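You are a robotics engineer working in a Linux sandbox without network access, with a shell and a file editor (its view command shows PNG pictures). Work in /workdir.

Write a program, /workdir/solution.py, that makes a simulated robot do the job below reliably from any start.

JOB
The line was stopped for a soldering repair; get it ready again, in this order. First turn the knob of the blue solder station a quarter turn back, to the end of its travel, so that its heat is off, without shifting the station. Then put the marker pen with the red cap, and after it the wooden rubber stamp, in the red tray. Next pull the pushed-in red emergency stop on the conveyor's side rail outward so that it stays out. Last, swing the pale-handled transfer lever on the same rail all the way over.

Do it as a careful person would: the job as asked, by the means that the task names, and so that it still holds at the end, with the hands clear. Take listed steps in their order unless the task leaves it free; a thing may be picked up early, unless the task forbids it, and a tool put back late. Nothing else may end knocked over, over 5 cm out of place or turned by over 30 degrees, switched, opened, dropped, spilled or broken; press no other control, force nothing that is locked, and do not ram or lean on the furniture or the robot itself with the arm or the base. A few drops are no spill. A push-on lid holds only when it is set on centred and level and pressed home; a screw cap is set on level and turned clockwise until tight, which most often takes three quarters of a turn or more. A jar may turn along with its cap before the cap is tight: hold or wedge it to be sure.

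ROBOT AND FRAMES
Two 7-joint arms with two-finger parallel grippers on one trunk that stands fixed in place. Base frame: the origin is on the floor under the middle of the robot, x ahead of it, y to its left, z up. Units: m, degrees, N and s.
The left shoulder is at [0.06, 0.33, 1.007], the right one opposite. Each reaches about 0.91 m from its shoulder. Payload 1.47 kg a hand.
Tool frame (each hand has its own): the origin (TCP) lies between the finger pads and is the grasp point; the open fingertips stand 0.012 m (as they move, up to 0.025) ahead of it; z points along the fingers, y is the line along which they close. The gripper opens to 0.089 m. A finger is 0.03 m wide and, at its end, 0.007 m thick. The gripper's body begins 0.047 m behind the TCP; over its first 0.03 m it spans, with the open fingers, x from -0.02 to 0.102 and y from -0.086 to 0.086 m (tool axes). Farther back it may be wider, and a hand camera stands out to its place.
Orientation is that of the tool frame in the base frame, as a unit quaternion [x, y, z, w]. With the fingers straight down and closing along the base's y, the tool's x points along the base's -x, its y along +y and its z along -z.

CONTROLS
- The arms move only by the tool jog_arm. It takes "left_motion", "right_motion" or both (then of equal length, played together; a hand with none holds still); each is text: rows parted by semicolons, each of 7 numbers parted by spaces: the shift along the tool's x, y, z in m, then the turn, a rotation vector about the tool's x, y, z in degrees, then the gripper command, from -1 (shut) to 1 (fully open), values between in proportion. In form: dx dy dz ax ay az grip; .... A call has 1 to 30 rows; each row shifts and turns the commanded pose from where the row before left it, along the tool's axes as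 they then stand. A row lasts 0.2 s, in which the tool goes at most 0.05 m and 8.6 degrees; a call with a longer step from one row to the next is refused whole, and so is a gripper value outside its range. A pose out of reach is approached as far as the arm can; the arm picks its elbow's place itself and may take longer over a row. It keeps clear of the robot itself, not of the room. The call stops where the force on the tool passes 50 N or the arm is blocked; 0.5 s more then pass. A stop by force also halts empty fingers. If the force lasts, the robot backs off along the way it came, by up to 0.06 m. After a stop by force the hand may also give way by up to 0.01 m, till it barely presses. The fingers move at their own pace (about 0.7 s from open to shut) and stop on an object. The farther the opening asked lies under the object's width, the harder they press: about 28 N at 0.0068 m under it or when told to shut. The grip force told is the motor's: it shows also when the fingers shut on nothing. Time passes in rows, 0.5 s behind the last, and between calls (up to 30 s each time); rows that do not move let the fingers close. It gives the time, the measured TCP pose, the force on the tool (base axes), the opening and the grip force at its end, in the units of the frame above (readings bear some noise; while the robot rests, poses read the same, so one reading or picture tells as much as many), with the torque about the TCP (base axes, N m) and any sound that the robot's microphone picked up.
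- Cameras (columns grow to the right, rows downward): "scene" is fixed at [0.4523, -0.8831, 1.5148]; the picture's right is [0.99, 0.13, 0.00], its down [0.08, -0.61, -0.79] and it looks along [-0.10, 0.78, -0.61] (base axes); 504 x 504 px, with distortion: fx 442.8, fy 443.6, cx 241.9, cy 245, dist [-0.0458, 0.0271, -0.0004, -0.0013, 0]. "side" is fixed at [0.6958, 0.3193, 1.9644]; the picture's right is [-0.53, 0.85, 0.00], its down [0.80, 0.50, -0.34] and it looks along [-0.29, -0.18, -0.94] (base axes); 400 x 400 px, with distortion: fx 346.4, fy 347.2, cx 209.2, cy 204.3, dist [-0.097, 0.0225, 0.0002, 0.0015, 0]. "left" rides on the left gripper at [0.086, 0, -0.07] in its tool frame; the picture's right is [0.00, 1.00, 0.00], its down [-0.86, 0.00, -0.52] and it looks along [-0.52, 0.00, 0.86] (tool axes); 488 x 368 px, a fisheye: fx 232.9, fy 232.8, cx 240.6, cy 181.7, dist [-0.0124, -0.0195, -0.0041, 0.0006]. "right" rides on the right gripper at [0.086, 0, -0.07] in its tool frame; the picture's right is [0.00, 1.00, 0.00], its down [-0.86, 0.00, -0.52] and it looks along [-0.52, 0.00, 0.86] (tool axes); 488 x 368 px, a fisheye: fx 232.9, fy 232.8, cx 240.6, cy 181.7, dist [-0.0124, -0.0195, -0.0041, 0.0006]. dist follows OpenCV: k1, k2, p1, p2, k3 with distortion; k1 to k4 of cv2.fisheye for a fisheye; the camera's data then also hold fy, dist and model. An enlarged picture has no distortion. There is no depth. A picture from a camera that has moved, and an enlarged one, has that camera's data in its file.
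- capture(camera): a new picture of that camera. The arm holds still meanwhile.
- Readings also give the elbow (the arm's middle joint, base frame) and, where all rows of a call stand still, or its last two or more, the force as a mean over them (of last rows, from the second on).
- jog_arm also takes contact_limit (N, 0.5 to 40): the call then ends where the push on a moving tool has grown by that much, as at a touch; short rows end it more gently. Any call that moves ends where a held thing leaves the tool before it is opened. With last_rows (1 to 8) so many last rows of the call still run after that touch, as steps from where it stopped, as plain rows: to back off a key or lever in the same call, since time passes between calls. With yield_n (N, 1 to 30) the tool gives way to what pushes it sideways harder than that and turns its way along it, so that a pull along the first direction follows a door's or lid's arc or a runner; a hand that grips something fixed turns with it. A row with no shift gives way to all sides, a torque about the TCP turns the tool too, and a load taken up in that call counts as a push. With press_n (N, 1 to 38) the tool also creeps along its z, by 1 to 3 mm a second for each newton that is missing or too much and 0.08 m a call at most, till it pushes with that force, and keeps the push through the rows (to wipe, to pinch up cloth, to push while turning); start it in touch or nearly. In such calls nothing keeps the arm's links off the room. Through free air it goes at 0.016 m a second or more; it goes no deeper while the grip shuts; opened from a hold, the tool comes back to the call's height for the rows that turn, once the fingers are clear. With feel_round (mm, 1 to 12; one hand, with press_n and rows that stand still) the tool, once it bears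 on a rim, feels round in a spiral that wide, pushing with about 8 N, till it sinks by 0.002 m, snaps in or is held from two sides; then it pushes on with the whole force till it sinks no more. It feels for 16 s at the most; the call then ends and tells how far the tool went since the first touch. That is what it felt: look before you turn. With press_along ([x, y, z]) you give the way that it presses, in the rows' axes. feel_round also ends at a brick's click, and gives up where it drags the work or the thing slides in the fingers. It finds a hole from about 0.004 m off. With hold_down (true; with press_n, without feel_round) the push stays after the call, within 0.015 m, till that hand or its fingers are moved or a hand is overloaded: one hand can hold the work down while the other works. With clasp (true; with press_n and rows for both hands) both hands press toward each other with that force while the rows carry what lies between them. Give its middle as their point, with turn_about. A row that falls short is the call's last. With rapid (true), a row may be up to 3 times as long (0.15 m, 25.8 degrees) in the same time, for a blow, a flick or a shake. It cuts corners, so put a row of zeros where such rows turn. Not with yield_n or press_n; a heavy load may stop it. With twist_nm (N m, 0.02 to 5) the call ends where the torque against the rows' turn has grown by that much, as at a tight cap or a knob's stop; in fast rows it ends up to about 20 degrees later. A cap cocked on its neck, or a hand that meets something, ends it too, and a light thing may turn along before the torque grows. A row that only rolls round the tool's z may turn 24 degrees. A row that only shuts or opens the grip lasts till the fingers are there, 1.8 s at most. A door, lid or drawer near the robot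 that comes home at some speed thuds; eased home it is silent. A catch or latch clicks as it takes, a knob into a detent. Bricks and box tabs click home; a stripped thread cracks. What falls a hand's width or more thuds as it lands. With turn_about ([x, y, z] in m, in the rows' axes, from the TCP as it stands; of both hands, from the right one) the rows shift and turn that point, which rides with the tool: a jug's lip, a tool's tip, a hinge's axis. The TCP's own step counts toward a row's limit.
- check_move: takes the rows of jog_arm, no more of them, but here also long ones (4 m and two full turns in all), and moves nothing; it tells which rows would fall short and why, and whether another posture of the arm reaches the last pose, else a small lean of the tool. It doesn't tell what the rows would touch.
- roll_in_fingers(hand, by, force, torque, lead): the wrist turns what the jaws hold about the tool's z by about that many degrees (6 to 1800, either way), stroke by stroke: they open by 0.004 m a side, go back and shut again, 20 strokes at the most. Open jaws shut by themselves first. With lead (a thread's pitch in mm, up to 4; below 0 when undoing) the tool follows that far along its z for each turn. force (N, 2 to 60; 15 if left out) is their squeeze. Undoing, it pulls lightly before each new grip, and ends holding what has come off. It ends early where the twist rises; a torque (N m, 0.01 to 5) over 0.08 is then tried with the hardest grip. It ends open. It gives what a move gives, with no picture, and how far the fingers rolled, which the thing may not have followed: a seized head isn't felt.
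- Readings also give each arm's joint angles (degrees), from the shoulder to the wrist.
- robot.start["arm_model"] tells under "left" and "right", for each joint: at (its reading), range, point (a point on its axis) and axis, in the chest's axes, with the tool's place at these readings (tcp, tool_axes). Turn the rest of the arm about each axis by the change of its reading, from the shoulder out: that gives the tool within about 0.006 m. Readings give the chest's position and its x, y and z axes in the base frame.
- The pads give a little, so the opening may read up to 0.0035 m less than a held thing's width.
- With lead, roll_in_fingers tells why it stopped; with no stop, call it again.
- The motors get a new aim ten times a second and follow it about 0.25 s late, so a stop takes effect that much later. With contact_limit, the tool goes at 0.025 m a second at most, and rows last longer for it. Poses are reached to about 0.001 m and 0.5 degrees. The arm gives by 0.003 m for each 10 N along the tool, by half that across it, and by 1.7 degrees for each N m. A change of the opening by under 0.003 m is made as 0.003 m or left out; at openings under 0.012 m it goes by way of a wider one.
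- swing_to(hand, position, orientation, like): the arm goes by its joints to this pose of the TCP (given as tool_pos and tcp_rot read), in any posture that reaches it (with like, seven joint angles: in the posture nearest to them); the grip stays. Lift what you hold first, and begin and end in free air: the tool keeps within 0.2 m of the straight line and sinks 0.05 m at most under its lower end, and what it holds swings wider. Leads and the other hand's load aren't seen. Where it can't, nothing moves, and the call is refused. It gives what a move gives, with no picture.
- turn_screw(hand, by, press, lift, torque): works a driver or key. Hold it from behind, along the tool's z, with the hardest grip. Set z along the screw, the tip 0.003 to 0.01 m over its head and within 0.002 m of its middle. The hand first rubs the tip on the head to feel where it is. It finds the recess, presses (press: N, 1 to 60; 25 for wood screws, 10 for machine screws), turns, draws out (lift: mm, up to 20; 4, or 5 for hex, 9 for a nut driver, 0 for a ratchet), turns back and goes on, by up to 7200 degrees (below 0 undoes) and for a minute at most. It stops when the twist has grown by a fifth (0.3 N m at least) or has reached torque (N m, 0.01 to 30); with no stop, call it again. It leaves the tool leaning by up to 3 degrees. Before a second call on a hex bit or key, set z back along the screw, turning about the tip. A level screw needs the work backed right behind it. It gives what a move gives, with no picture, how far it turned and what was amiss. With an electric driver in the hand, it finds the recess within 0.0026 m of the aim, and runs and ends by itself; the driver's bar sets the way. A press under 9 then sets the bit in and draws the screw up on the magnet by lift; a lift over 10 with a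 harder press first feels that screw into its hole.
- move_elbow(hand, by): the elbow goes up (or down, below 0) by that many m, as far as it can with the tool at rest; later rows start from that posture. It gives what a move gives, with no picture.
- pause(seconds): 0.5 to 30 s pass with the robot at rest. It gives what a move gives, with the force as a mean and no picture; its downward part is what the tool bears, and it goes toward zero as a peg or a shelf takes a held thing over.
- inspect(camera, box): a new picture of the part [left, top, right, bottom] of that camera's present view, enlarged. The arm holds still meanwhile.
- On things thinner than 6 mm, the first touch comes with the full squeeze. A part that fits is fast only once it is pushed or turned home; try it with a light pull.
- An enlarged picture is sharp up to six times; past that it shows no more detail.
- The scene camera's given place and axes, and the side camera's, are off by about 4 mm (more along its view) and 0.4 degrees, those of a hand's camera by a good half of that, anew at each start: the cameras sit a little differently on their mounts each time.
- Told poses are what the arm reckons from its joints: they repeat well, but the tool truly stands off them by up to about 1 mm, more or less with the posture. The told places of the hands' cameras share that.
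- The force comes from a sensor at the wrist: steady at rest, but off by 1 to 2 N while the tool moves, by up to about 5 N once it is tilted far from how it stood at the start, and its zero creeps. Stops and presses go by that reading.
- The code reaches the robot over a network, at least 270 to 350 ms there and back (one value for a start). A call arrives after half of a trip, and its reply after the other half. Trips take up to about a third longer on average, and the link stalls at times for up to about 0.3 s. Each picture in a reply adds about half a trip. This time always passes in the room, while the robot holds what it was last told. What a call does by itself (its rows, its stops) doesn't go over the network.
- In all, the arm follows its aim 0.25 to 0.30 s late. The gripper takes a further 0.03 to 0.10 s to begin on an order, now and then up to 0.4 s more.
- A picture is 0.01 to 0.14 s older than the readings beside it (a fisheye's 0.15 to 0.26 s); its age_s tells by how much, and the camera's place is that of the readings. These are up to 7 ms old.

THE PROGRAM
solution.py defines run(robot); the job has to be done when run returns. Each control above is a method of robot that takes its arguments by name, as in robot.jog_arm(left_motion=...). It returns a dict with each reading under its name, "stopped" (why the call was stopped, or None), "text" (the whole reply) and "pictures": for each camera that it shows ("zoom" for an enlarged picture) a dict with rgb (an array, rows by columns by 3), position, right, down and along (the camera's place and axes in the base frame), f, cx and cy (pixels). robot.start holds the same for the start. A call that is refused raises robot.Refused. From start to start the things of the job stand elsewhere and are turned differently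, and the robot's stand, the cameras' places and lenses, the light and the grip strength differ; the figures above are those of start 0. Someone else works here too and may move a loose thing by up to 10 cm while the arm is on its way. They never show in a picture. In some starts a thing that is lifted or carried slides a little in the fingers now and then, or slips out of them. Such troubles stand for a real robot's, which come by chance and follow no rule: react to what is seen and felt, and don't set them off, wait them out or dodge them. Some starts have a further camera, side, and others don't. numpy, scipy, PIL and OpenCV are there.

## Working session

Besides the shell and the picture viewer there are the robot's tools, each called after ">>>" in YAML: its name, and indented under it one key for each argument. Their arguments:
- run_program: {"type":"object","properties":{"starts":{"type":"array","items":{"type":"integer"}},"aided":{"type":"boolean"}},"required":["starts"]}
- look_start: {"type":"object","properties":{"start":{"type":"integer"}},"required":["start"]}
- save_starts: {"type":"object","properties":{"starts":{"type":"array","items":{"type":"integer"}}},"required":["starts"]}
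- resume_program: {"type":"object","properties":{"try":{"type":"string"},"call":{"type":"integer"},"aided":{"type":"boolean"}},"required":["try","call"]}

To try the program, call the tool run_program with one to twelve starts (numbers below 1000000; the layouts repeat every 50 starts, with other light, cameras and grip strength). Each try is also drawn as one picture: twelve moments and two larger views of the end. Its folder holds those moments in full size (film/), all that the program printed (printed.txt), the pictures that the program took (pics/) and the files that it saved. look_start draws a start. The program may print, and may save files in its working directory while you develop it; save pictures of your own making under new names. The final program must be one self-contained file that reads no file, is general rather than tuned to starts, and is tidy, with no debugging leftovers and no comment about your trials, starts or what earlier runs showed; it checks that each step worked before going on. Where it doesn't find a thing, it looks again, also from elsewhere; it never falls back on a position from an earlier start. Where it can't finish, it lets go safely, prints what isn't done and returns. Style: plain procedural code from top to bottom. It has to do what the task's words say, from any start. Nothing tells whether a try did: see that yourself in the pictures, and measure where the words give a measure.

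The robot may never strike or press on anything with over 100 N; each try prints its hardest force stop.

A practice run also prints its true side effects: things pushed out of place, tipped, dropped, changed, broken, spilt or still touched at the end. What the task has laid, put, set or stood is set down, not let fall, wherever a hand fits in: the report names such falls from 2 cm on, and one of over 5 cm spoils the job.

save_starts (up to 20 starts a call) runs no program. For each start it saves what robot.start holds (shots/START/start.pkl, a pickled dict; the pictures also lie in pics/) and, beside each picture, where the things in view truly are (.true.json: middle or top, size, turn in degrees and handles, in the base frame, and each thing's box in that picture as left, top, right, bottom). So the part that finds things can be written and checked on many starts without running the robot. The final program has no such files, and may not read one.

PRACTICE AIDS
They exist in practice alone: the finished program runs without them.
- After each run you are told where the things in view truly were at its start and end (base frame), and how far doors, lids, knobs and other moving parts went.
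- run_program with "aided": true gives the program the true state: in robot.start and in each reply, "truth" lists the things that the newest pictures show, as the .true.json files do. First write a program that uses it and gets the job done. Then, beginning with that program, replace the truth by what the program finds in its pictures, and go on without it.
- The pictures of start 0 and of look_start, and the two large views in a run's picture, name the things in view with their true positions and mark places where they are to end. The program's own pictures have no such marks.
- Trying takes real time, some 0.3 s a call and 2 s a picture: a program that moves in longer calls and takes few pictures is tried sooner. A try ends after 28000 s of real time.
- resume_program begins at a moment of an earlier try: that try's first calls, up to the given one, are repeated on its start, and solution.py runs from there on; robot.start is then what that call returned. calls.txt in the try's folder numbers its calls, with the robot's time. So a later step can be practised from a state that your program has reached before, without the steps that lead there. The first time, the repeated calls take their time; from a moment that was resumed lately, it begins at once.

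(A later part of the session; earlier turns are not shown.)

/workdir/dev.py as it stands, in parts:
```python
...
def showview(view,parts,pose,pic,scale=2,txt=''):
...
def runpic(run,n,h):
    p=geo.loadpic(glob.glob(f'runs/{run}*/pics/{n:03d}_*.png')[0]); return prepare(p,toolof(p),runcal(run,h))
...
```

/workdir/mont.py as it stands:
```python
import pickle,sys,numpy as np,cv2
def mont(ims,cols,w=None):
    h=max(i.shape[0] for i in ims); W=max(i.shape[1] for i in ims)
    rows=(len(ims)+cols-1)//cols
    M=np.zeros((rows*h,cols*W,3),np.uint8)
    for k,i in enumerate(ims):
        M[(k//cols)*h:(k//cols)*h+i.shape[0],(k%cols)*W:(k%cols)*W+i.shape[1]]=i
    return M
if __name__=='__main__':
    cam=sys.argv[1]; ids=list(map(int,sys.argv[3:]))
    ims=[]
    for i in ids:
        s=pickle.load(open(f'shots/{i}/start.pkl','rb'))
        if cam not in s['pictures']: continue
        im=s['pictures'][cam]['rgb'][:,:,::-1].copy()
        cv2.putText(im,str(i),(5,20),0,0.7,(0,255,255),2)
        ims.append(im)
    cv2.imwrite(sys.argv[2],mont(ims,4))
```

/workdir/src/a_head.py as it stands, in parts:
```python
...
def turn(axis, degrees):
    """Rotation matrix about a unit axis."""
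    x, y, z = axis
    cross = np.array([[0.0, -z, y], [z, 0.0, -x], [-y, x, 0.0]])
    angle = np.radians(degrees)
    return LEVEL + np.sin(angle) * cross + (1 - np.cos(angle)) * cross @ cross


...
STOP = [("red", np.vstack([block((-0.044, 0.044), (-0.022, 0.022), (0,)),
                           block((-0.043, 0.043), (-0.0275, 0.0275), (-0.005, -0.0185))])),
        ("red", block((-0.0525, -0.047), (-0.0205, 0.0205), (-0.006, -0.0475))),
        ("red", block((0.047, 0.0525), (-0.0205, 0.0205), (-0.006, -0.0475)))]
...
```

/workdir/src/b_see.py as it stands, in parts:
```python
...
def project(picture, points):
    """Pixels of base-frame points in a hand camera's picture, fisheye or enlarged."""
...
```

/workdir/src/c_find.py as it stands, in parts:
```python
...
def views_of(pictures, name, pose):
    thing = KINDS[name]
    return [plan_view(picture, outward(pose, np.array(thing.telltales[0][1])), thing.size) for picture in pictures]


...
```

```bash
cd /workdir && cat src/f_tasks.py; cat debug_tail.py; cat dev.py; cat mk.sh
```

```text
# ---------------------------------------------------------------- the heat knob

def knob_hand(foot, roll, back=0.0):
    """Tool pose that holds the knob from above, rolled clockwise about the knob's axis."""
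    rolled = (foot[0], foot[1] @ turn(X, roll))
    return backed(chain(rolled, (np.array([-0.025, 0, 0.0143]), facing(180, -15))), back)


def knob_view(rig, foot, roll):
    reach(rig, "left", knob_hand(foot, roll, 0.05))
    return look(rig, "left", enlarged=True)


def study_knob(rig):
    """The knob's foot and its angle from off, measured in two close views."""
    for _ in range(4):
        foot = raised(rig.things["solder station"], KNOB_HEIGHT)
        swing(rig, "left", knob_hand(foot, 0, 0.17), KNOB_POSTURE)
        find(rig, "left", "solder station")
        foot = raised(rig.things["solder station"], KNOB_HEIGHT)
        if length(knob_hand(foot, 0, 0.17)[0] - rig.aim["left"][0]) > 0.03:
            continue
        pictures = [knob_view(rig, foot, roll) for roll in (-22, 22)]
        foot = fit_knob(pictures, foot)
        angles = [pointer_angle(picture, foot) for picture in pictures] if foot else [None]
        if None not in angles and abs(angles[0] - angles[1]) < 8:
            return foot, np.mean(angles)
    raise RuntimeError("the knob can't be made out")


def turn_knob(rig, foot, amount):
    """Turns the knob anticlockwise in strokes, and ends with the fingers open round it."""
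    strokes = int(np.ceil(amount / 48))
    half = amount / strokes / 2
    stroke = [knob_hand(foot, half * (1 - 2 * share)) for share in eased(2 * half / 6)]
    rig.opening["left"] = KNOB_WIDTH + 0.011
    reach(rig, "left", knob_hand(foot, half, 0.04))
    ready = go(rig, "left", knob_hand(foot, half), 0.006, contact_limit=4)
    for number in range(strokes):
        if not ready or (number and not follow(rig, "left", [*stroke[-2::-1], knob_hand(foot, half)])):
            return
        set_fingers(rig, "left", KNOB_WIDTH - 0.0055)
        ready = holds(rig, "left", KNOB_WIDTH) and follow(rig, "left", stroke)
        set_fingers(rig, "left", KNOB_WIDTH + 0.01)


def switch_heat_off(rig):
    for _ in range(3):
        foot, angle = study_knob(rig)
        rig.bench = foot[0][2] - KNOB_HEIGHT
        if abs(angle) > KNOB_OFF:
            turn_knob(rig, foot, angle % 360 + 3)
            reach(rig, "left", backed(rig.aim["left"], 0.05))
            picture = look(rig, "left", enlarged=True)
            foot = fit_knob([picture], foot)
            angle = pointer_angle(picture, foot) if foot else None
        rig.opening["left"] = OPEN
        if angle is not None and abs(angle) <= KNOB_OFF:
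            return
    raise RuntimeError("the knob doesn't go to its end")


# ---------------------------------------------------------------- the marker and the stamp

def choose(rig, name, ways):
    choice = plan(rig, name, ways)
    require(choice, f"the hand has no way to bring the {name} into the tray")
    return choice


def pick(rig, name):
    """Closes the left hand on a thing, looking again from over it and from close by; tells whether it holds it."""
    width = HANDLES[name][0]
    rig.opening["left"] = width + 0.024
    grip = choose(rig, name, grips(rig, name))[0]
    travel(rig, backed(chain(rig.things[name], grip), 0.13))
    find(rig, "left", name)
    grip = choose(rig, name, grips(rig, name))[0]
    if not travel(rig, backed(chain(rig.things[name], grip), 0.05)):
        return False
    pose = confirm([look(rig, "left")], name, rig.things[name])
    if pose is None:
        return False
    rig.things[name], tool = pose, chain(pose, grip)
    way_in = glide(rig.aim["left"], backed(tool, 0.04), 0.008) + glide(backed(tool, 0.04), tool, 0.006)
    if not follow(rig, "left", way_in, contact_limit=4):
        if length(rig.aim["left"][0] - tool[0]) > 0.007:
            return False
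        go(rig, "left", raised(rig.aim["left"], 0.002))
    set_fingers(rig, "left", 0)
    if holds(rig, "left", width):
        rig.load = SimpleNamespace(name=name, grip=relative(pose, rig.aim["left"]))
    return rig.load is not None


def lower(rig, tool):
    """Lowers the load till it rests; tells whether that is about where the tool pose has it."""
    if go(rig, "left", raised(tool, 0.008), 0.006, contact_limit=3):
        fingers = outward(tool, finger_points(HANDLES[rig.load.name][0] + 0.013))
        room = fingers[:, 2].min() - surface_under(rig, tool[0])
        go(rig, "left", raised(tool, -min(0.006, room)), 0.002, contact_limit=3)
    return rig.aim["left"][0][2] - tool[0][2] < 0.012


def let_go(rig, name):
    """Opens the left hand and draws it back to where it sees what it held."""
    if rig.load:
        rig.things[name] = chain(rig.aim["left"], relative(rig.load.grip, (np.zeros(3), LEVEL)))
    rig.load = None
    if rig.opening["left"] < HANDLES[name][0]:
        set_fingers(rig, "left", HANDLES[name][0] + 0.013)
    withdraw(rig, "left", 0.15)


def deliver(rig, name):
    """Carries the load to the tray and lowers it onto the floor there, unless it slips out on the way."""
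    width = HANDLES[name][0]
    for _ in range(5):
        tool = choose(rig, name, [(0, rig.load.grip)])[1]
        arrived = travel(rig, raised(tool, TRAY_RIM + 0.016))
        if not holds(rig, "left", width):
            return
        tray = confirm([look(rig, "left")], "tray", rig.things["tray"]) if arrived else None
        if tray is not None:
            tool, rig.things["tray"] = chain(tray, relative(rig.things["tray"], tool)), tray
            if lower(rig, tool) or not holds(rig, "left", width):
                return
        withdraw(rig, "left", 0.17)
        find(rig, "left", "tray")
    raise RuntimeError(f"the {name} can't be set down in the tray")


def lies_in_tray(rig, name):
    return in_tray(rig, outward(rig.things[name], KINDS[name].points))


def put_in_tray(rig, name):
    for _ in range(7):
        if pick(rig, name):
            deliver(rig, name)
        let_go(rig, name)
        find(rig, "left", name)
        if lies_in_tray(rig, name):
            return
    raise RuntimeError(f"the {name} doesn't stay in the hand or in the tray")


def put_marker_in_tray(rig):
    swing(rig, "left", vantage(rig, "left", 0))
    seen = survey(rig, "left", look(rig, "left"))
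    for name in ON_BENCH:
        if name not in seen and name not in rig.things:
            find(rig, "left", name)
    put_in_tray(rig, "marker")


def put_stamp_in_tray(rig):
    put_in_tray(rig, "stamp")
    swing(rig, "left", vantage(rig, "left", 2))


# ---------------------------------------------------------------- the emergency stop and the lever

def rail_of(rig):
    """Direction of the rail from the stop toward the bench."""
    along = rig.things["emergency stop"][1][:, 0]
    return along * np.sign(along[1])


def stop_hand(rig):
    """Tool pose that holds the stop's cap across its width, leaning away from the lever."""
    return rig.things["emergency stop"][0] + 0.002 * Z, facing(bearing(-rail_of(rig)), -25)


def pull_stop(rig):
    name = "emergency stop"
    for _ in range(3):
        far = find(rig, "right", name)
        rig.opening["right"] = STOP_WIDTH + 0.021
        standoff = backed(stop_hand(rig), 0.07)
        reach(rig, "right", standoff)
        near = look(rig, "right")
        pose = confirm([far, near], name, rig.things[name], (0.003, 0.003, 0.004, 2))
        if pose is not None:
            rig.things[name] = pose
            tool = raised(stop_hand(rig), 0.004)
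            reach(rig, "right", backed(tool, 0.035))
            if go(rig, "right", tool, 0.006, contact_limit=4):
                set_fingers(rig, "right", 0)
                if holds(rig, "right", STOP_WIDTH):
                    go(rig, "right", raised(tool, STOP_TRAVEL + 0.003), 0.004)
                set_fingers(rig, "right", STOP_WIDTH + 0.021)
            reach(rig, "right", standoff)
            heights = [confirm([picture], name, pose, (0, 0, 0.004, 0)) for picture in (near, look(rig, "right"))]
            if None not in heights and heights[1][0][2] - heights[0][0][2] > STOP_TRAVEL - 0.003:
                return
        swing(rig, "right", vantage(rig, "right", 0))
    raise RuntimeError("the stop doesn't stay out")


def lever_at(rig, angle):
    """Pose of the lever when it is swung by an angle along the rail, away from the stop."""
    return rig.things["lever"][0], turn(np.cross(Z, rail_of(rig)), angle)


def lever_hand(rig, angle):
    """Tool pose that holds the end of the lever; the hand leans over with it, though not as far."""
    return outward(lever_at(rig, angle), LEVER_GRIP * Z), facing(bearing(-rail_of(rig)), 0.7 * angle)


def lever_angle(rig, picture):
    """How far over the picture shows the lever, or None if it doesn't show it."""
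    views = views_of([picture], "lever", lever_at(rig, LEVER_THROW / 2))
    angle = max(range(-4, LEVER_THROW + 8), key=lambda angle: gain(views, LEVER, lever_at(rig, angle)))
    return angle if likeness(views, LEVER, lever_at(rig, angle)) > LIKE_ENOUGH else None


def swing_lever(rig):
    withdraw(rig, "right", 0.2)
    rig.opening["right"] = LEVER_WIDTH + 0.03
    pose = None
    for _ in range(3):
        far = find(rig, "right", "lever")
        reach(rig, "right", backed(lever_hand(rig, 0), 0.09))
        pose = pose or confirm([far, look(rig, "right")], "lever", rig.things["lever"], (0.003, 0.003, 0.004, 0))
        if pose is not None:
            break
        swing(rig, "right", vantage(rig, "right", 2))
    require(pose, "the lever can't be made out")
    rig.things["lever"], angle = pose, 0
    for _ in range(3):
        reach(rig, "right", backed(lever_hand(rig, angle), 0.045))
        if go(rig, "right", lever_hand(rig, angle), 0.006, contact_limit=4):
            set_fingers(rig, "right", 0)
            if holds(rig, "right", LEVER_WIDTH):
                rest = LEVER_THROW - angle
                follow(rig, "right", [lever_hand(rig, angle + share * rest) for share in eased(abs(rest) / 4)])
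            set_fingers(rig, "right", LEVER_WIDTH + 0.03)
        withdraw(rig, "right", 0.17)
        angle = lever_angle(rig, look(rig, "right"))
        require(angle is not None, "the lever can't be made out")
        if angle > LEVER_THROW - 4:
            withdraw(rig, "right", 0.22)
            return
        reach(rig, "right", backed(lever_hand(rig, angle), 0.09))
    raise RuntimeError("the lever doesn't stay over")


# ---------------------------------------------------------------- the job

def set_up(robot):
    """Reads the start: the hands, their cameras and what these already show."""
    rig = SimpleNamespace(robot=robot, readings=dict(robot.start), aim={}, opening={}, cameras={}, things={},
                          bench=BENCH_GUESS, load=None)
    for hand in SHOULDERS:
        rig.aim[hand], rig.opening[hand] = pose_of(rig, hand), OPEN
        picture = robot.start["pictures"].get(hand) or robot.capture(camera=hand)["pictures"][hand]
        rig.cameras[hand] = calibrate(picture, rig.aim[hand])
        survey(rig, hand, prepare(picture, rig.aim[hand], rig.cameras[hand]))
    return rig


def stand_down(rig):
    """Sets down what is held, opens the hands and draws them clear."""
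    if rig.load:
        go(rig, "left", raised(rig.aim["left"], rig.bench + 0.02 - rig.aim["left"][0][2]), 0.004, contact_limit=3)
    for hand in SHOULDERS:
        set_fingers(rig, hand, min(OPEN, rig.readings[hand + "_gripper_width"] + 0.015))
        withdraw(rig, hand, 0.2)


def run(robot):
    steps = [("turn the heat off", switch_heat_off), ("put the marker in the tray", put_marker_in_tray),
             ("put the stamp in the tray", put_stamp_in_tray), ("pull the emergency stop out", pull_stop),
             ("swing the lever over", swing_lever)]
    rig = set_up(robot)
    try:
        swing(rig, "right", vantage(rig, "right", 0))
        if "solder station" not in rig.things:
            find(rig, "left", "solder station")
        while steps:
            steps[0][1](rig)
            print("Done:", steps.pop(0)[0])
    except (RuntimeError, robot.Refused) as trouble:
        print(f"Stopped: {trouble}. Not done:", "; ".join(title for title, _ in steps))
        try:
            stand_down(rig)
        except (RuntimeError, robot.Refused) as hindrance:
            print(f"The hands could not be drawn clear: {hindrance}")


# ======== development logging only ========
import sys as _sys
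np.set_printoptions(precision=4, suppress=True, linewidth=200)
_N = [0]
_TRUTH = {}
_NAMES = {"marker": "marker pen", "stamp": "rubber stamp", "tray": "red reject tray", "solder station": "solder station heat knob",
          "emergency stop": "emergency stop", "lever": "transfer lever"}


def _who():
    f, names = _sys._getframe(2), []
    while f and f.f_code.co_name != "run" and len(names) < 6:
        if f.f_code.co_name not in ("follow", "go", "<listcomp>", "wrapped", "<genexpr>"):
            names.append(f.f_code.co_name)
        f = f.f_back
    return "<".join(names[:3])


def _truth(reply):
    for t in reply.get("truth", []):
        _TRUTH[t["name"]] = t


def _state():
    out = []
    for n, t in _TRUTH.items():
        key = (t.get("centre", t.get("top")), t.get("yaw"), t.get("tilt"), t.get("now"))
        if _TRUTH_OLD.get(n) != key:
            _TRUTH_OLD[n] = key
            out.append("%s=%s" % (n.split()[-1], [k for k in key if k is not None]))
    return (" TRUTH " + " ".join(out)) if out else ""


_TRUTH_OLD = {}


class _Spy:
    def __init__(self, robot):
        self._robot, self.start, self.Refused = robot, robot.start, robot.Refused
        _truth(robot.start)
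        print(_state())

    def __getattr__(self, name):
        def call(**kw):
            _N[0] += 1
            try:
                r = getattr(self._robot, name)(**kw)
            except self.Refused as e:
                print(_N[0], name, "REFUSED", e, _who())
                raise
            _truth(r)
            h = kw.get("hand") or ("left" if "left_motion" in kw else "right" if "right_motion" in kw else None)
            if h and h + "_tool_pos" in r:
                rows = len(kw.get(h + "_motion", "").split(";"))
                print("%3d t%5.1f %s %s r%d %s p%s F%s w%.4f J%s%s%s%s" % (
                    _N[0], r["time_s"], h[0], name[:5], rows, _who(), r[h + "_tool_pos"], r[h + "_ft_force"], r[h + "_gripper_width"],
                    [round(a) for a in r[h + "_joint angles"]], " STOPPED " + str(r["stopped"]) if r["stopped"] else "",
                    "".join(" " + l for l in r["text"].split("\n") if l.startswith("heard")), _state()))
            else:
                print("%3d %s %s%s" % (_N[0], name, _who(), _state()))
            return r
        return call


def _err(name, pose):
    t = _TRUTH.get(_NAMES[name])
    if pose is None:
        return "None"
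    s = "%s yaw %.1f%s" % (pose[0], bearing(pose[1][:, 0]), "" if pose[1][2, 2] > 0.8 else " LYING")
    if t:
        s += " err %s" % ((pose[0] - np.array(t.get("pivot", t.get("centre", t.get("top")))))[:2] * 1000).round(1)
    return s


def _wrap(name, show):
    inner = globals()[name]

    def wrapped(*a, **k):
        r = inner(*a, **k)
        text = show(a, r)
        if text:
            print("      ", name, text)
        return r
    globals()[name] = wrapped


_wrap("spot", lambda a, r: "%s %s%s" % (a[1], _err(a[1], r), "" if r is None else " like %.2f" % likeness(views_of([a[0]], a[1], r), KINDS[a[1]].parts, r)))
_wrap("confirm", lambda a, r: "%s %s%s" % (a[1], _err(a[1], r), " like %.2f" % likeness(views_of(a[0], a[1], r or a[2]), KINDS[a[1]].parts, r or a[2])))
_wrap("fit_knob", lambda a, r: _err("solder station", r))
_wrap("pointer_angle", lambda a, r: str(r))
_wrap("lever_angle", lambda a, r: str(r))
_wrap("settle", lambda a, r: "" if r else "NOT ARRIVED by %s %s" % ((a[0].aim[a[1]][0] - a[3][0]) * 1000, turn_between(a[3][1], a[0].aim[a[1]][1]).round(1)))
_wrap("plan", lambda a, r: "None" if r is None else "tilt %.0f twist %.0f at %s in tray %s" % (
    np.degrees(np.arccos(-r[1][1][2, 2])), wound("left", r[1])[1], r[1][0], inward(a[0].things["tray"], r[1][0])))
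_run = run


def run(robot):
    _run(_Spy(robot))
import glob,sys
src=''.join(open(f).read() for f in sorted(glob.glob('/workdir/src/[a-f]_*.py')))
exec(compile(src,'src','exec'))
import geo,pickle,time
from mont import mont
np.set_printoptions(precision=4,suppress=True,linewidth=170)
def showview(view,parts,pose,pic,scale=2,txt=''):
    o=(np.arange(view.size)-(view.size-1)/2)*view.step
    c,r=project(pic,view.centre+o[:,None,None]*X+o[None,:,None]*Y)
    im=cv2.remap(pic['rgb'],c.astype(np.float32),r.astype(np.float32),cv2.INTER_LINEAR)[:,:,::-1].copy()
    ev=cv2.cvtColor(((view.evidence[parts[-1][0]]+1)*127).astype(np.uint8),cv2.COLOR_GRAY2BGR)
    out=[]
    for a in (im,ev):
        a=cv2.resize(a,None,fx=scale,fy=scale,interpolation=cv2.INTER_NEAREST)
        if pose is not None:
            l=cv2.resize(paint(view,parts,pose),None,fx=scale,fy=scale,interpolation=cv2.INTER_NEAREST)
            for k in range(1,len(parts)+1):
                cs,_=cv2.findContours((l==k).astype(np.uint8),cv2.RETR_LIST,cv2.CHAIN_APPROX_NONE); cv2.drawContours(a,cs,-1,(0,255,0),1)
        out.append(a)
    out=np.hstack(out); cv2.putText(out,txt,(3,12),0,0.42,(0,255,255),1)
    return out
def tool(s,h): return np.array(s[h+'_tool_pos']),Rotation.from_quat(s[h+'_tcp_rot']).as_matrix()
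_c={}
def cal(i,h):
    if (i,h) not in _c: s=geo.start(i); _c[i,h]=calibrate(s['pictures'][h],tool(s,h))
    return _c[i,h]
def startpic(i,h):
    s=geo.start(i); return prepare(s['pictures'][h],tool(s,h),cal(i,h))
def toolof(pic):
    A=np.array([pic['right'],pic['down'],pic['along']]); B=np.array([[0,1,0],[-0.855,0,-0.518],[-0.518,0,0.855]])
    return (None,A.T@B)
def runcal(run,h):
    if (run,h) not in _c:
        p=geo.loadpic(glob.glob(f'runs/{run}*/pics/000_{h}.png')[0]); R=toolof(p)[1]
        _c[run,h]=calibrate(p,(p['position']-R@CAM,R))
    return _c[run,h]
def _cam():
    s=geo.start(1);p,R=tool(s,'left'); return R.T@(s['pictures']['left']['position']-p)
CAM=_cam()
def runpic(run,n,h):
    p=geo.loadpic(glob.glob(f'runs/{run}*/pics/{n:03d}_*.png')[0]); return prepare(p,toolof(p),runcal(run,h))
def truepose(T,name):
    if name=='solder station': return np.array(T['solder station heat knob']['pivot'])-0.028*Z,np.eye(3)
    if name=='tray': t=T['red reject tray']; return np.array([*t.get('top',t.get('centre'))[:2],0.765]),turn(Z,t['yaw'])
    if name=='marker': t=T['marker pen']; return np.array(t['centre']),turn(Z,t['yaw'])
    if name=='stamp': t=T['rubber stamp']; return np.array([*t['centre'][:2],0.765]),turn(Z,t['yaw'])
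    if name=='emergency stop': return np.array(T[name]['centre'])+0.011*Z,turn(Z,90)
    if name=='lever': return np.array(T['transfer lever']['pivot']),np.eye(3)
#!/bin/sh
cd /workdir
cat src/*.py > solution.py
[ "$1" = final ] || cat debug_tail.py >> solution.py
python -c "import ast;ast.parse(open('solution.py').read())" && wc -l solution.py
```

```bash
cd /workdir && cut -c1-230 runs/006_start0/printed.txt | sed -n '60,175p'; ls runs/006_start0/pics | tr '\n' ' '
```

```text
 30 t 72.8 l jog_a r15 lower<deliver<put_in_tray p[0.8004, 0.26, 0.8059] F[0.1, -0.3, -0.3] w0.0166 J[5, 57, -9, 63, 41, 51, -81] TRUTH pen=[[0.807, 0.251, 0.785], 122.0, 6]
 31 t 75.3 l jog_a r8 lower<deliver<put_in_tray p[0.8012, 0.2602, 0.7984] F[1.2, 0.1, 1.9] w0.0166 J[5, 58, -9, 63, 41, 50, -81] TRUTH pen=[[0.808, 0.251, 0.778], 122.0, 6]
 32 t 76.8 l jog_a r2 set_fingers<let_go<put_in_tray p[0.8013, 0.2598, 0.7981] F[-0.4, -0.2, 2.3] w0.0296 J[5, 58, -9, 62, 41, 51, -81] TRUTH pen=[[0.813, 0.254, 0.777], 122.0, 29] tray=[[0.809, 0.267, 0.79], 82.0, 0]
 33 t 78.7 l jog_a r5 reach<withdraw<let_go p[0.7675, 0.3128, 0.9127] F[-0.2, -0.3, -0.5] w0.0296 J[3, 42, -13, 71, 39, 60, -82] TRUTH pen=[[0.811, 0.255, 0.777], 123.0, 36]
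 34 capture look<find<put_in_tray
       spot solder station None
       spot tray [0.8112 0.2654 0.7635] yaw 82.5 err [ 2.2 -1.6] like 0.96
       spot marker [0.8129 0.2546 0.7765] yaw 123.0 err [ 1.9 -0.4] like 0.95
       spot stamp [0.4823 0.1286 0.7635] yaw 58.0 err [-1.7 -1.4] like 0.80
Done: put the marker in the tray
       plan tilt 10 twist 1 at [0.7681 0.2206 0.8294] in tray [-0.05    0.0369  0.0659]
 35 t 84.6 l jog_a r18 travel<pick<put_in_tray p[0.4633, 0.1406, 0.9553] F[0.0, 0.1, -0.6] w0.0544 J[32, -11, -8, 133, 0, 48, -7]
 36 capture look<find<pick
       spot solder station None
       spot tray None
       spot marker None
       spot stamp [0.4853 0.1317 0.7635] yaw 79.5 err [1.3 1.7] like 0.85
       plan tilt 10 twist 1 at [0.7681 0.2206 0.8294] in tray [-0.05    0.0369  0.0659]
 37 t 87.9 l jog_a r7 travel<pick<put_in_tray p[0.4766, 0.1331, 0.8767] F[-0.1, 0.3, -0.2] w0.0544 J[31, 0, -4, 136, -5, 34, 20]
 38 capture look<pick<put_in_tray
       confirm stamp [0.4823 0.1325 0.7635] yaw 80.0 err [-1.7  2.5] like 0.86
 39 t 91.8 l jog_a r12 pick<put_in_tray<put_stamp_in_tray p[0.4819, 0.133, 0.8269] F[-0.1, 0.4, -0.3] w0.0544 J[30, 7, -4, 138, -5, 26, 20]
 40 t 93.5 l jog_a r2 set_fingers<pick<put_in_tray p[0.4821, 0.1329, 0.8274] F[0.0, 0.4, -0.2] w0.0314 J[30, 7, -4, 138, -5, 26, 20] TRUTH stamp=[[0.484, 0.132, 0.803], 78.0, 0]
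       plan tilt 10 twist 1 at [0.7681 0.2206 0.8294] in tray [-0.05    0.0369  0.0659]
 41 t 98.0 l jog_a r18 travel<deliver<put_in_tray p[0.768, 0.2199, 0.8955] F[-0.2, 0.1, -0.9] w0.0314 J[15, 47, -10, 63, 8, 60, -2] TRUTH stamp=[[0.77, 0.219, 0.871], 80.0, 0]
 42 capture look<deliver<put_in_tray
       confirm tray [0.8102 0.2707 0.7635] yaw 83.0 err [1.2 3.7] like 0.86
 43 t102.6 l jog_a r15 lower<deliver<put_in_tray p[0.7681, 0.2255, 0.8374] F[-0.1, 0.4, -0.4] w0.0314 J[14, 50, -9, 67, 8, 54, -3] TRUTH stamp=[[0.77, 0.224, 0.813], 81.0, 0]
 44 t105.1 l jog_a r11 lower<deliver<put_in_tray p[0.7686, 0.2255, 0.8318] F[-0.2, 0.3, -0.1] w0.0314 J[14, 51, -9, 67, 8, 52, -3] STOPPED stopped in row 8 (left hand): the force on the tool changed by as much as was asked; the co
       settle NOT ARRIVED by [ 1.0717 -0.018   8.4072] [ 0.1 -0.  -0.2]
 45 t106.6 l jog_a r2 set_fingers<let_go<put_in_tray p[0.7686, 0.2255, 0.8318] F[-0.3, 0.1, -0.3] w0.0437 J[14, 51, -9, 67, 8, 53, -3] TRUTH stamp=[[0.77, 0.224, 0.807], 81.0, 0]
 46 t108.3 l jog_a r4 reach<withdraw<let_go p[0.7537, 0.2274, 0.9128] F[-0.4, 0.2, -0.2] w0.0437 J[14, 42, -9, 68, 7, 60, -2]
 47 capture look<find<put_in_tray
       spot solder station None
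       spot tray [0.81   0.2711 0.7635] yaw 83.0 err [1.  4.1] like 0.89
       spot marker [0.8112 0.2579 0.7765] yaw 123.0 err [0.2 2.9] like 0.87
       spot stamp [0.7702 0.227  0.7675] yaw 79.0 err [0.2 3. ] like 0.84
 48 t110.5 l jog_a r2 reach<withdraw<swing p[0.7452, 0.2282, 0.9627] F[-0.3, 0.4, -1.1] w0.0437 J[14, 39, -10, 66, 6, 66, -2]
 49 t112.5 l swing r1 swing<put_stamp_in_tray p[0.5907, 0.4724, 1.0235] F[-0.2, -0.3, -0.9] w0.0437 J[-14, 3, -1, 109, 0, 53, -1]
Done: put the stamp in the tray
 50 capture look<find<pull_stop
       spot emergency stop [ 0.3531 -0.4312  0.7835] yaw 90.0 err [ 3.1 -1.2] like 0.97
       spot lever [ 0.3411 -0.2103  0.6985] yaw -1.0 err [ 3.1 -0.3] like 0.86
 51 t115.7 r jog_a r8 reach<pull_stop p[0.3535, -0.4598, 0.8482] F[-0.4, -0.3, 0.7] w0.0747 J[-30, -6, -6, 145, 23, 59, 39]
 52 capture look<pull_stop
       confirm emergency stop [ 0.3544 -0.4237  0.769 ] yaw 88.8 err [4.4 6.3] like 0.67
 53 t117.5 r jog_a r2 reach<pull_stop p[0.3537, -0.4386, 0.8068] F[0.0, 0.1, 0.6] w0.0747 J[-28, -2, -5, 149, 28, 50, 37]
 54 t120.2 r jog_a r9 pull_stop p[0.3546, -0.4233, 0.775] F[-0.3, -0.1, 0.7] w0.0747 J[-26, 2, -3, 151, 33, 44, 34]
 55 t126.3 r jog_a r2 set_fingers<pull_stop p[0.3517, -0.4233, 0.775] F[-8.5, -2.2, 4.2] w0.0570 J[-26, 2, -3, 151, 32, 44, 34]
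 56 t128.4 r jog_a r6 pull_stop p[0.352, -0.4229, 0.7767] F[-0.4, 0.0, 0.5] w0.0670 J[-26, 2, -3, 151, 32, 44, 34] STOPPED stopped in row 6 (right hand): the force on the tool passed its limit at 50 N (the readings are from after 
       settle NOT ARRIVED by [ -2.4317   0.7649 -13.2688] [-0.2  0.3  1.4]
 57 t129.9 r jog_a r2 set_fingers<pull_stop p[0.3515, -0.4229, 0.7772] F[-0.5, -0.1, 0.7] w0.0751 J[-26, 2, -3, 151, 32, 44, 35]
 58 t131.6 r jog_a r4 reach<pull_stop p[0.3521, -0.4611, 0.8492] F[-0.4, -0.5, 0.5] w0.0751 J[-30, -6, -7, 145, 23, 59, 39]
 59 capture look<pull_stop
       confirm emergency stop [ 0.3544 -0.4237  0.7502] yaw 88.8 err [4.4 6.3] like 0.77
       confirm emergency stop [ 0.3544 -0.4237  0.751 ] yaw 88.8 err [4.4 6.3] like 0.75
 60 t134.0 r jog_a r5 reach<withdraw<swing p[0.352, -0.5137, 0.9631] F[-0.4, -0.1, 0.4] w0.0751 J[-33, -10, -11, 128, 16, 80, 42]
 61 t135.4 r swing r1 swing<pull_stop p[0.33, -0.5194, 1.0233] F[0.2, 0.4, 0.1] w0.0751 J[-36, -29, 0, 135, 0, 74, 54]
 62 capture look<find<pull_stop
       spot emergency stop [ 0.3536 -0.4299  0.7835] yaw 90.0 err [3.6 0.1] like 0.97
       spot lever [ 0.3415 -0.2105  0.6985] yaw -3.0 err [ 3.5 -0.5] like 0.93
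 63 t138.2 r jog_a r7 reach<pull_stop p[0.353, -0.4591, 0.8487] F[-0.5, -0.3, 0.6] w0.0751 J[-30, -6, -6, 145, 23, 59, 39]
 64 capture look<pull_stop
       confirm emergency stop [ 0.3536 -0.4254  0.7715] yaw 90.0 err [3.6 4.6] like 0.66
 65 t140.1 r jog_a r2 reach<pull_stop p[0.3533, -0.4402, 0.8085] F[-0.2, 0.0, 0.5] w0.0751 J[-28, -2, -4, 149, 27, 51, 37]
 66 t142.9 r jog_a r9 pull_stop p[0.3537, -0.4253, 0.7772] F[-0.2, 0.0, 0.6] w0.0751 J[-27, 2, -3, 151, 32, 45, 34]
 67 t149.0 r jog_a r2 set_fingers<pull_stop p[0.3519, -0.4253, 0.7768] F[-4.2, -1.2, 0.6] w0.0570 J[-27, 2, -3, 151, 32, 45, 34] TRUTH stop=[[0.35, -0.43, 0.774], 0.012]
 68 t151.1 r jog_a r6 pull_stop p[0.3517, -0.4247, 0.7818] F[7.6, -5.3, -28.5] w0.0570 J[-26, 1, -3, 151, 30, 46, 35] TRUTH stop=[[0.35, -0.43, 0.779], 0.007]
 69 t153.4 r jog_a r2 set_fingers<pull_stop p[0.3516, -0.4249, 0.7831] F[-0.4, -0.2, 0.7] w0.0751 J[-26, 1, -3, 151, 31, 46, 35] TRUTH stop=[[0.35, -0.43, 0.78], 0.0064]
       settle NOT ARRIVED by [-1.9546  0.4632 -9.3688] [-0.1  0.1  0.4]
 70 t155.1 r jog_a r3 reach<pull_stop p[0.3549, -0.4602, 0.8585] F[-0.2, -0.1, 0.5] w0.0751 J[-30, -7, -7, 144, 22, 60, 40]
       settle NOT ARRIVED by [ 1.3454 -0.7535  9.5897] [ 0.1 -0.  -0.2]
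 71 t156.3 r jog_a r1 reach<pull_stop p[0.3534, -0.4593, 0.8483] F[-0.4, -0.1, 0.6] w0.0751 J[-30, -6, -7, 145, 23, 58, 39]
 72 capture look<pull_stop
       confirm emergency stop [ 0.3536 -0.4254  0.7532] yaw 90.0 err [3.6 4.6] like 0.73
       confirm emergency stop None like 0.62
 73 t158.8 r jog_a r5 reach<withdraw<swing p[0.3528, -0.5123, 0.9625] F[-0.3, -0.1, 0.7] w0.0751 J[-33, -11, -10, 129, 17, 80, 42]
 74 t160.2 r swing r1 swing<pull_stop p[0.3305, -0.5195, 1.0236] F[0.1, 0.0, 0.0] w0.0751 J[-36, -29, 1, 135, 1, 74, 55]
 75 capture look<find<pull_stop
       spot emergency stop [ 0.3537 -0.426   0.7835] yaw 90.0 err [3.7 4. ] like 0.99
       spot lever [ 0.3409 -0.2086  0.6985] yaw 25.5 err [2.9 1.4] like 0.81
 76 t163.3 r jog_a r8 reach<pull_stop p[0.3536, -0.4553, 0.8487] F[-0.3, -0.1, 1.0] w0.0751 J[-30, -7, -5, 146, 23, 58, 40]
 77 capture look<pull_stop
       confirm emergency stop [ 0.3552 -0.423   0.7695] yaw 87.5 err [5.2 7. ] like 0.70
 78 t165.2 r jog_a r2 reach<pull_stop p[0.3544, -0.4378, 0.8071] F[-0.4, -0.2, 0.5] w0.0751 J[-28, -2, -4, 150, 28, 50, 38]
 79 t167.9 r jog_a r9 pull_stop p[0.3551, -0.4226, 0.7757] F[-0.4, -0.2, 0.9] w0.0751 J[-27, 2, -3, 151, 33, 44, 35]
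 80 t174.0 r jog_a r2 set_fingers<pull_stop p[0.3514, -0.423, 0.7745] F[-6.8, -2.8, 0.3] w0.0577 J[-27, 2, -3, 152, 34, 43, 34] TRUTH stop=[[0.35, -0.43, 0.777], 0.0094]
 81 t176.0 r jog_a r6 pull_stop p[0.3519, -0.4224, 0.7776] F[-0.3, -0.1, 1.3] w0.0673 J[-26, 2, -3, 151, 32, 44, 36] STOPPED stopped in row 6 (right hand): the force on the tool passed its limit at 50 N (the readings are from afte
       settle NOT ARRIVED by [ -3.297    0.5523 -12.8688] [0.  0.7 1.4]
 82 t177.5 r jog_a r2 set_fingers<pull_stop p[0.3515, -0.4217, 0.7775] F[-0.4, -0.1, 0.8] w0.0744 J[-26, 2, -3, 152, 32, 44, 36] TRUTH stop=[[0.35, -0.43, 0.78], 0.006]
 83 t179.0 r jog_a r3 reach<pull_stop p[0.3524, -0.4557, 0.8494] F[-0.2, -0.1, 0.5] w0.0744 J[-30, -7, -6, 146, 23, 58, 40]
 84 capture look<pull_stop
       confirm emergency stop [ 0.3552 -0.423   0.756 ] yaw 87.5 err [5.2 7. ] like 0.80
       confirm emergency stop [ 0.3552 -0.423   0.754 ] yaw 87.5 err [5.2 7. ] like 0.76
 85 t181.5 r jog_a r5 reach<withdraw<swing p[0.3525, -0.5091, 0.9636] F[-0.1, -0.1, 0.9] w0.0744 J[-33, -11, -10, 129, 17, 79, 42]
 86 t183.0 r swing r1 swing<pull_stop p[0.3304, -0.5192, 1.0237] F[0.2, 0.2, 0.0] w0.0744 J[-36, -29, 1, 135, 0, 74, 55]
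Stopped: the stop doesn't stay out. Not done: pull the emergency stop out; swing the lever over
 87 t184.5 l jog_a r2 set_fingers<stand_down p[0.5908, 0.4726, 1.0233] F[-0.5, -0.1, -0.1] w0.0588 J[-14, 3, -1, 109, 0, 53, -1]
 88 t186.1 r jog_a r2 set_fingers<stand_down p[0.3306, -0.5193, 1.0235] F[0.2, 0.1, -0.1] w0.0884 J[-36, -29, 1, 135, 0, 74, 55]
000_left.json 000_left.png 000_right.json 000_right.png 000_scene.json 000_scene.png 000_side.json 000_side.png 005_left.json 005_left.png 007_zoom.json 007_zoom.png 010_zoom.json 010_zoom.png 025_zoom.json 025_zoom.png 029_left.json 029_left.png 032_left.json 032_left.png 035_left.json 035_left.png 040_left.json 040_left.png 047_left.json 047_left.png 050_left.json 050_left.png 052_left.json 052_left.png 058_left.json 058_left.png 064_left.json 064_left.png 068_right.json 068_right.png 070_right.json 070_right.png 079_right.json 079_right.png 083_right.json 083_right.png 085_right.json 085_right.png 095_right.json 095_right.png 099_right.json 099_right.png 101_right.json 101_right.png 109_right.json 109_right.png 
```

```bash
cd /workdir && cat mf.py; python mf.py v/a.png 2 1.3 runs/006_start0/pics/05*_right.png runs/006_start0/pics/06*_right.png 2>&1 | tail -3
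```

```text
import sys,cv2
from mont import mont
out=sys.argv[1]; cols=int(sys.argv[2]); sc=float(sys.argv[3])
ims=[]
for f in sys.argv[4:]:
    im=cv2.resize(cv2.imread(f),None,fx=sc,fy=sc,interpolation=cv2.INTER_CUBIC if sc>1 else cv2.INTER_AREA)
    cv2.putText(im,f.split('/')[1][-9:]+' '+f.split('/')[-1][:-4],(4,14),0,0.45,(0,255,255),1)
    ims.append(im)
cv2.imwrite(out,mont(ims,cols))
    im=cv2.resize(cv2.imread(f),None,fx=sc,fy=sc,interpolation=cv2.INTER_CUBIC if sc>1 else cv2.INTER_AREA)
cv2.error: OpenCV(4.12.0) /io/opencv/modules/imgproc/src/resize.cpp:4208: error: (-215:Assertion failed) !ssize.empty() in function 'resize'
```

```bash
cd /workdir && python mf.py v/a.png 2 1.5 runs/006_start0/pics/068_right.png runs/006_start0/pics/070_right.png runs/006_start0/pics/079_right.png runs/006_start0/pics/095_right.png; sed -n 1,12p runs/006_start0/calls.txt | cut -c1-200; sed -n 60,82p runs/006_start0/calls.txt | cut -c1-200
```

```text
1 5.8 s swing_to
2 11.6 s swing_to
3 12.0 s capture
4 14.6 s jog_arm
5 14.9 s inspect
6 17.8 s jog_arm
7 18.1 s inspect
8 20.0 s jog_arm
9 23.2 s jog_arm
10 25.2 s jog_arm
11 28.5 s jog_arm
12 30.0 s jog_arm
60 134.0 s jog_arm
61 135.4 s swing_to
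62 135.7 s capture
63 138.2 s jog_arm
64 138.6 s capture
65 140.1 s jog_arm
66 142.9 s jog_arm
67 149.0 s jog_arm
68 151.1 s jog_arm
69 153.4 s jog_arm
70 155.1 s jog_arm
71 156.3 s jog_arm
72 156.7 s capture
73 158.8 s jog_arm
74 160.2 s swing_to
75 160.6 s capture
76 163.3 s jog_arm
77 163.7 s capture
78 165.2 s jog_arm
79 167.9 s jog_arm
80 174.0 s jog_arm
81 176.0 s jog_arm
82 177.5 s jog_arm
```

View /workdir/v/a.png

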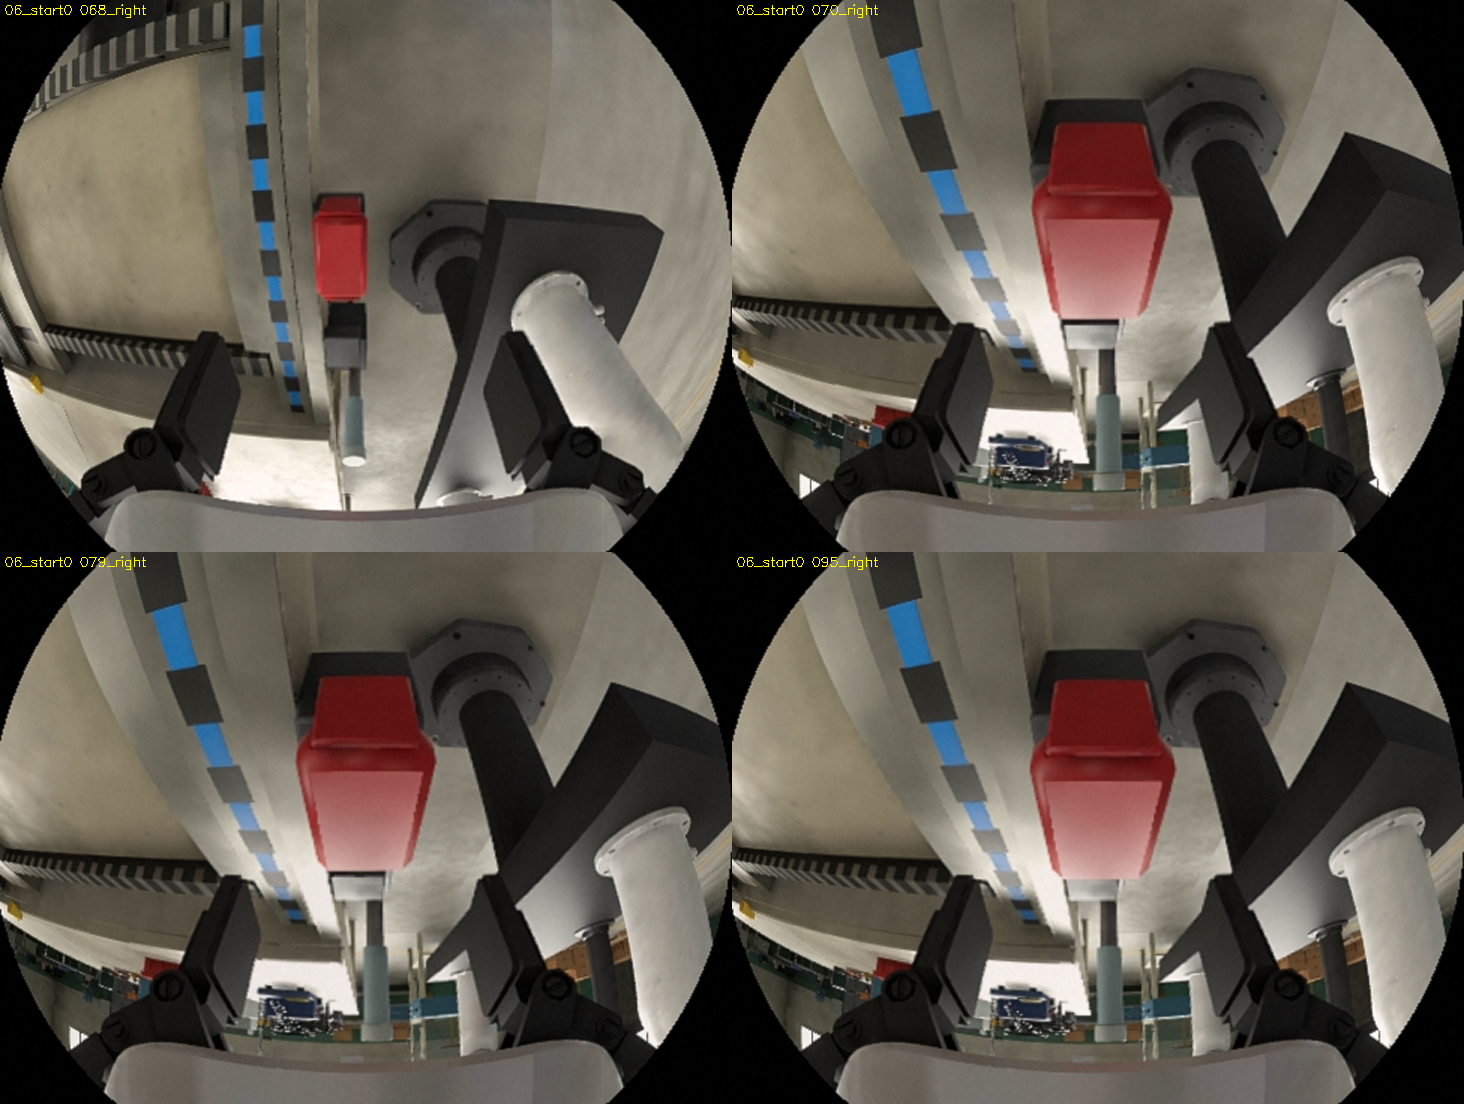

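```bash
cd /workdir && cat > s1.py <<'E'
from dev import *
pose=(np.array([0.35,-0.43,0.785]),turn(Z,90))
ims=[]
for n in (68,70,95):
    p=runpic('006_start0',n,'right')
    v=views_of([p],'emergency stop',pose)[0]
    ims.append(showview(v,STOP,pose,p,2,str(n)))
    b=p['balanced']; L=np.log(b+0.02)
    w=L[...,0]-L[...,1]; g=L[...,1]-L[...,2]
    for pt in [(0,-0.04,0),(0,0,0),(0,0.02,0),(0,0.04,0),(0.05,0,0),(-0.06,0,0)]:
        c,r=project(p,pose[0]+np.array(pt)); c=int(c);r=int(r)
        print(n,pt,b[r,c],round(w[r,c],2),round(g[r,c],2))
cv2.imwrite('v/a.png',mont(ims,1))
E
python s1.py
```

```text
68 (0, -0.04, 0) [1.0101 0.3262 0.331 ] 1.09 -0.01
68 (0, 0, 0) [1.1334 0.3684 0.3727] 1.09 -0.01
68 (0, 0.02, 0) [1.1231 0.3781 0.3885] 1.05 -0.03
68 (0, 0.04, 0) [1.1746 0.4312 0.4539] 0.97 -0.05
68 (0.05, 0, 0) [0.65   0.6257 0.5735] 0.04 0.08
68 (-0.06, 0, 0) [0.4478 0.4426 0.4449] 0.01 -0.0
70 (0, -0.04, 0) [0.8218 0.1958 0.2017] 1.36 -0.03
70 (0, 0, 0) [1.3369 0.9124 0.9296] 0.38 -0.02
70 (0, 0.02, 0) [1.4096 1.053  1.0767] 0.29 -0.02
70 (0, 0.04, 0) [1.5173 1.2192 1.2536] 0.22 -0.03
70 (0.05, 0, 0) [1.4522 1.4592 1.4393] -0.0 0.01
70 (-0.06, 0, 0) [0.1537 0.1561 0.1369] -0.01 0.12
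95 (0, -0.04, 0) [0.7826 0.2254 0.2363] 1.19 -0.04
95 (0, 0, 0) [1.3376 0.8858 0.9195] 0.4 -0.04
95 (0, 0.02, 0) [1.4148 1.0605 1.0831] 0.28 -0.02
95 (0, 0.04, 0) [1.5078 1.2019 1.2307] 0.22 -0.02
95 (0.05, 0, 0) [1.2966 1.3034 1.2896] -0.01 0.01
95 (-0.06, 0, 0) [0.1591 0.1488 0.1451] 0.06 0.02
```

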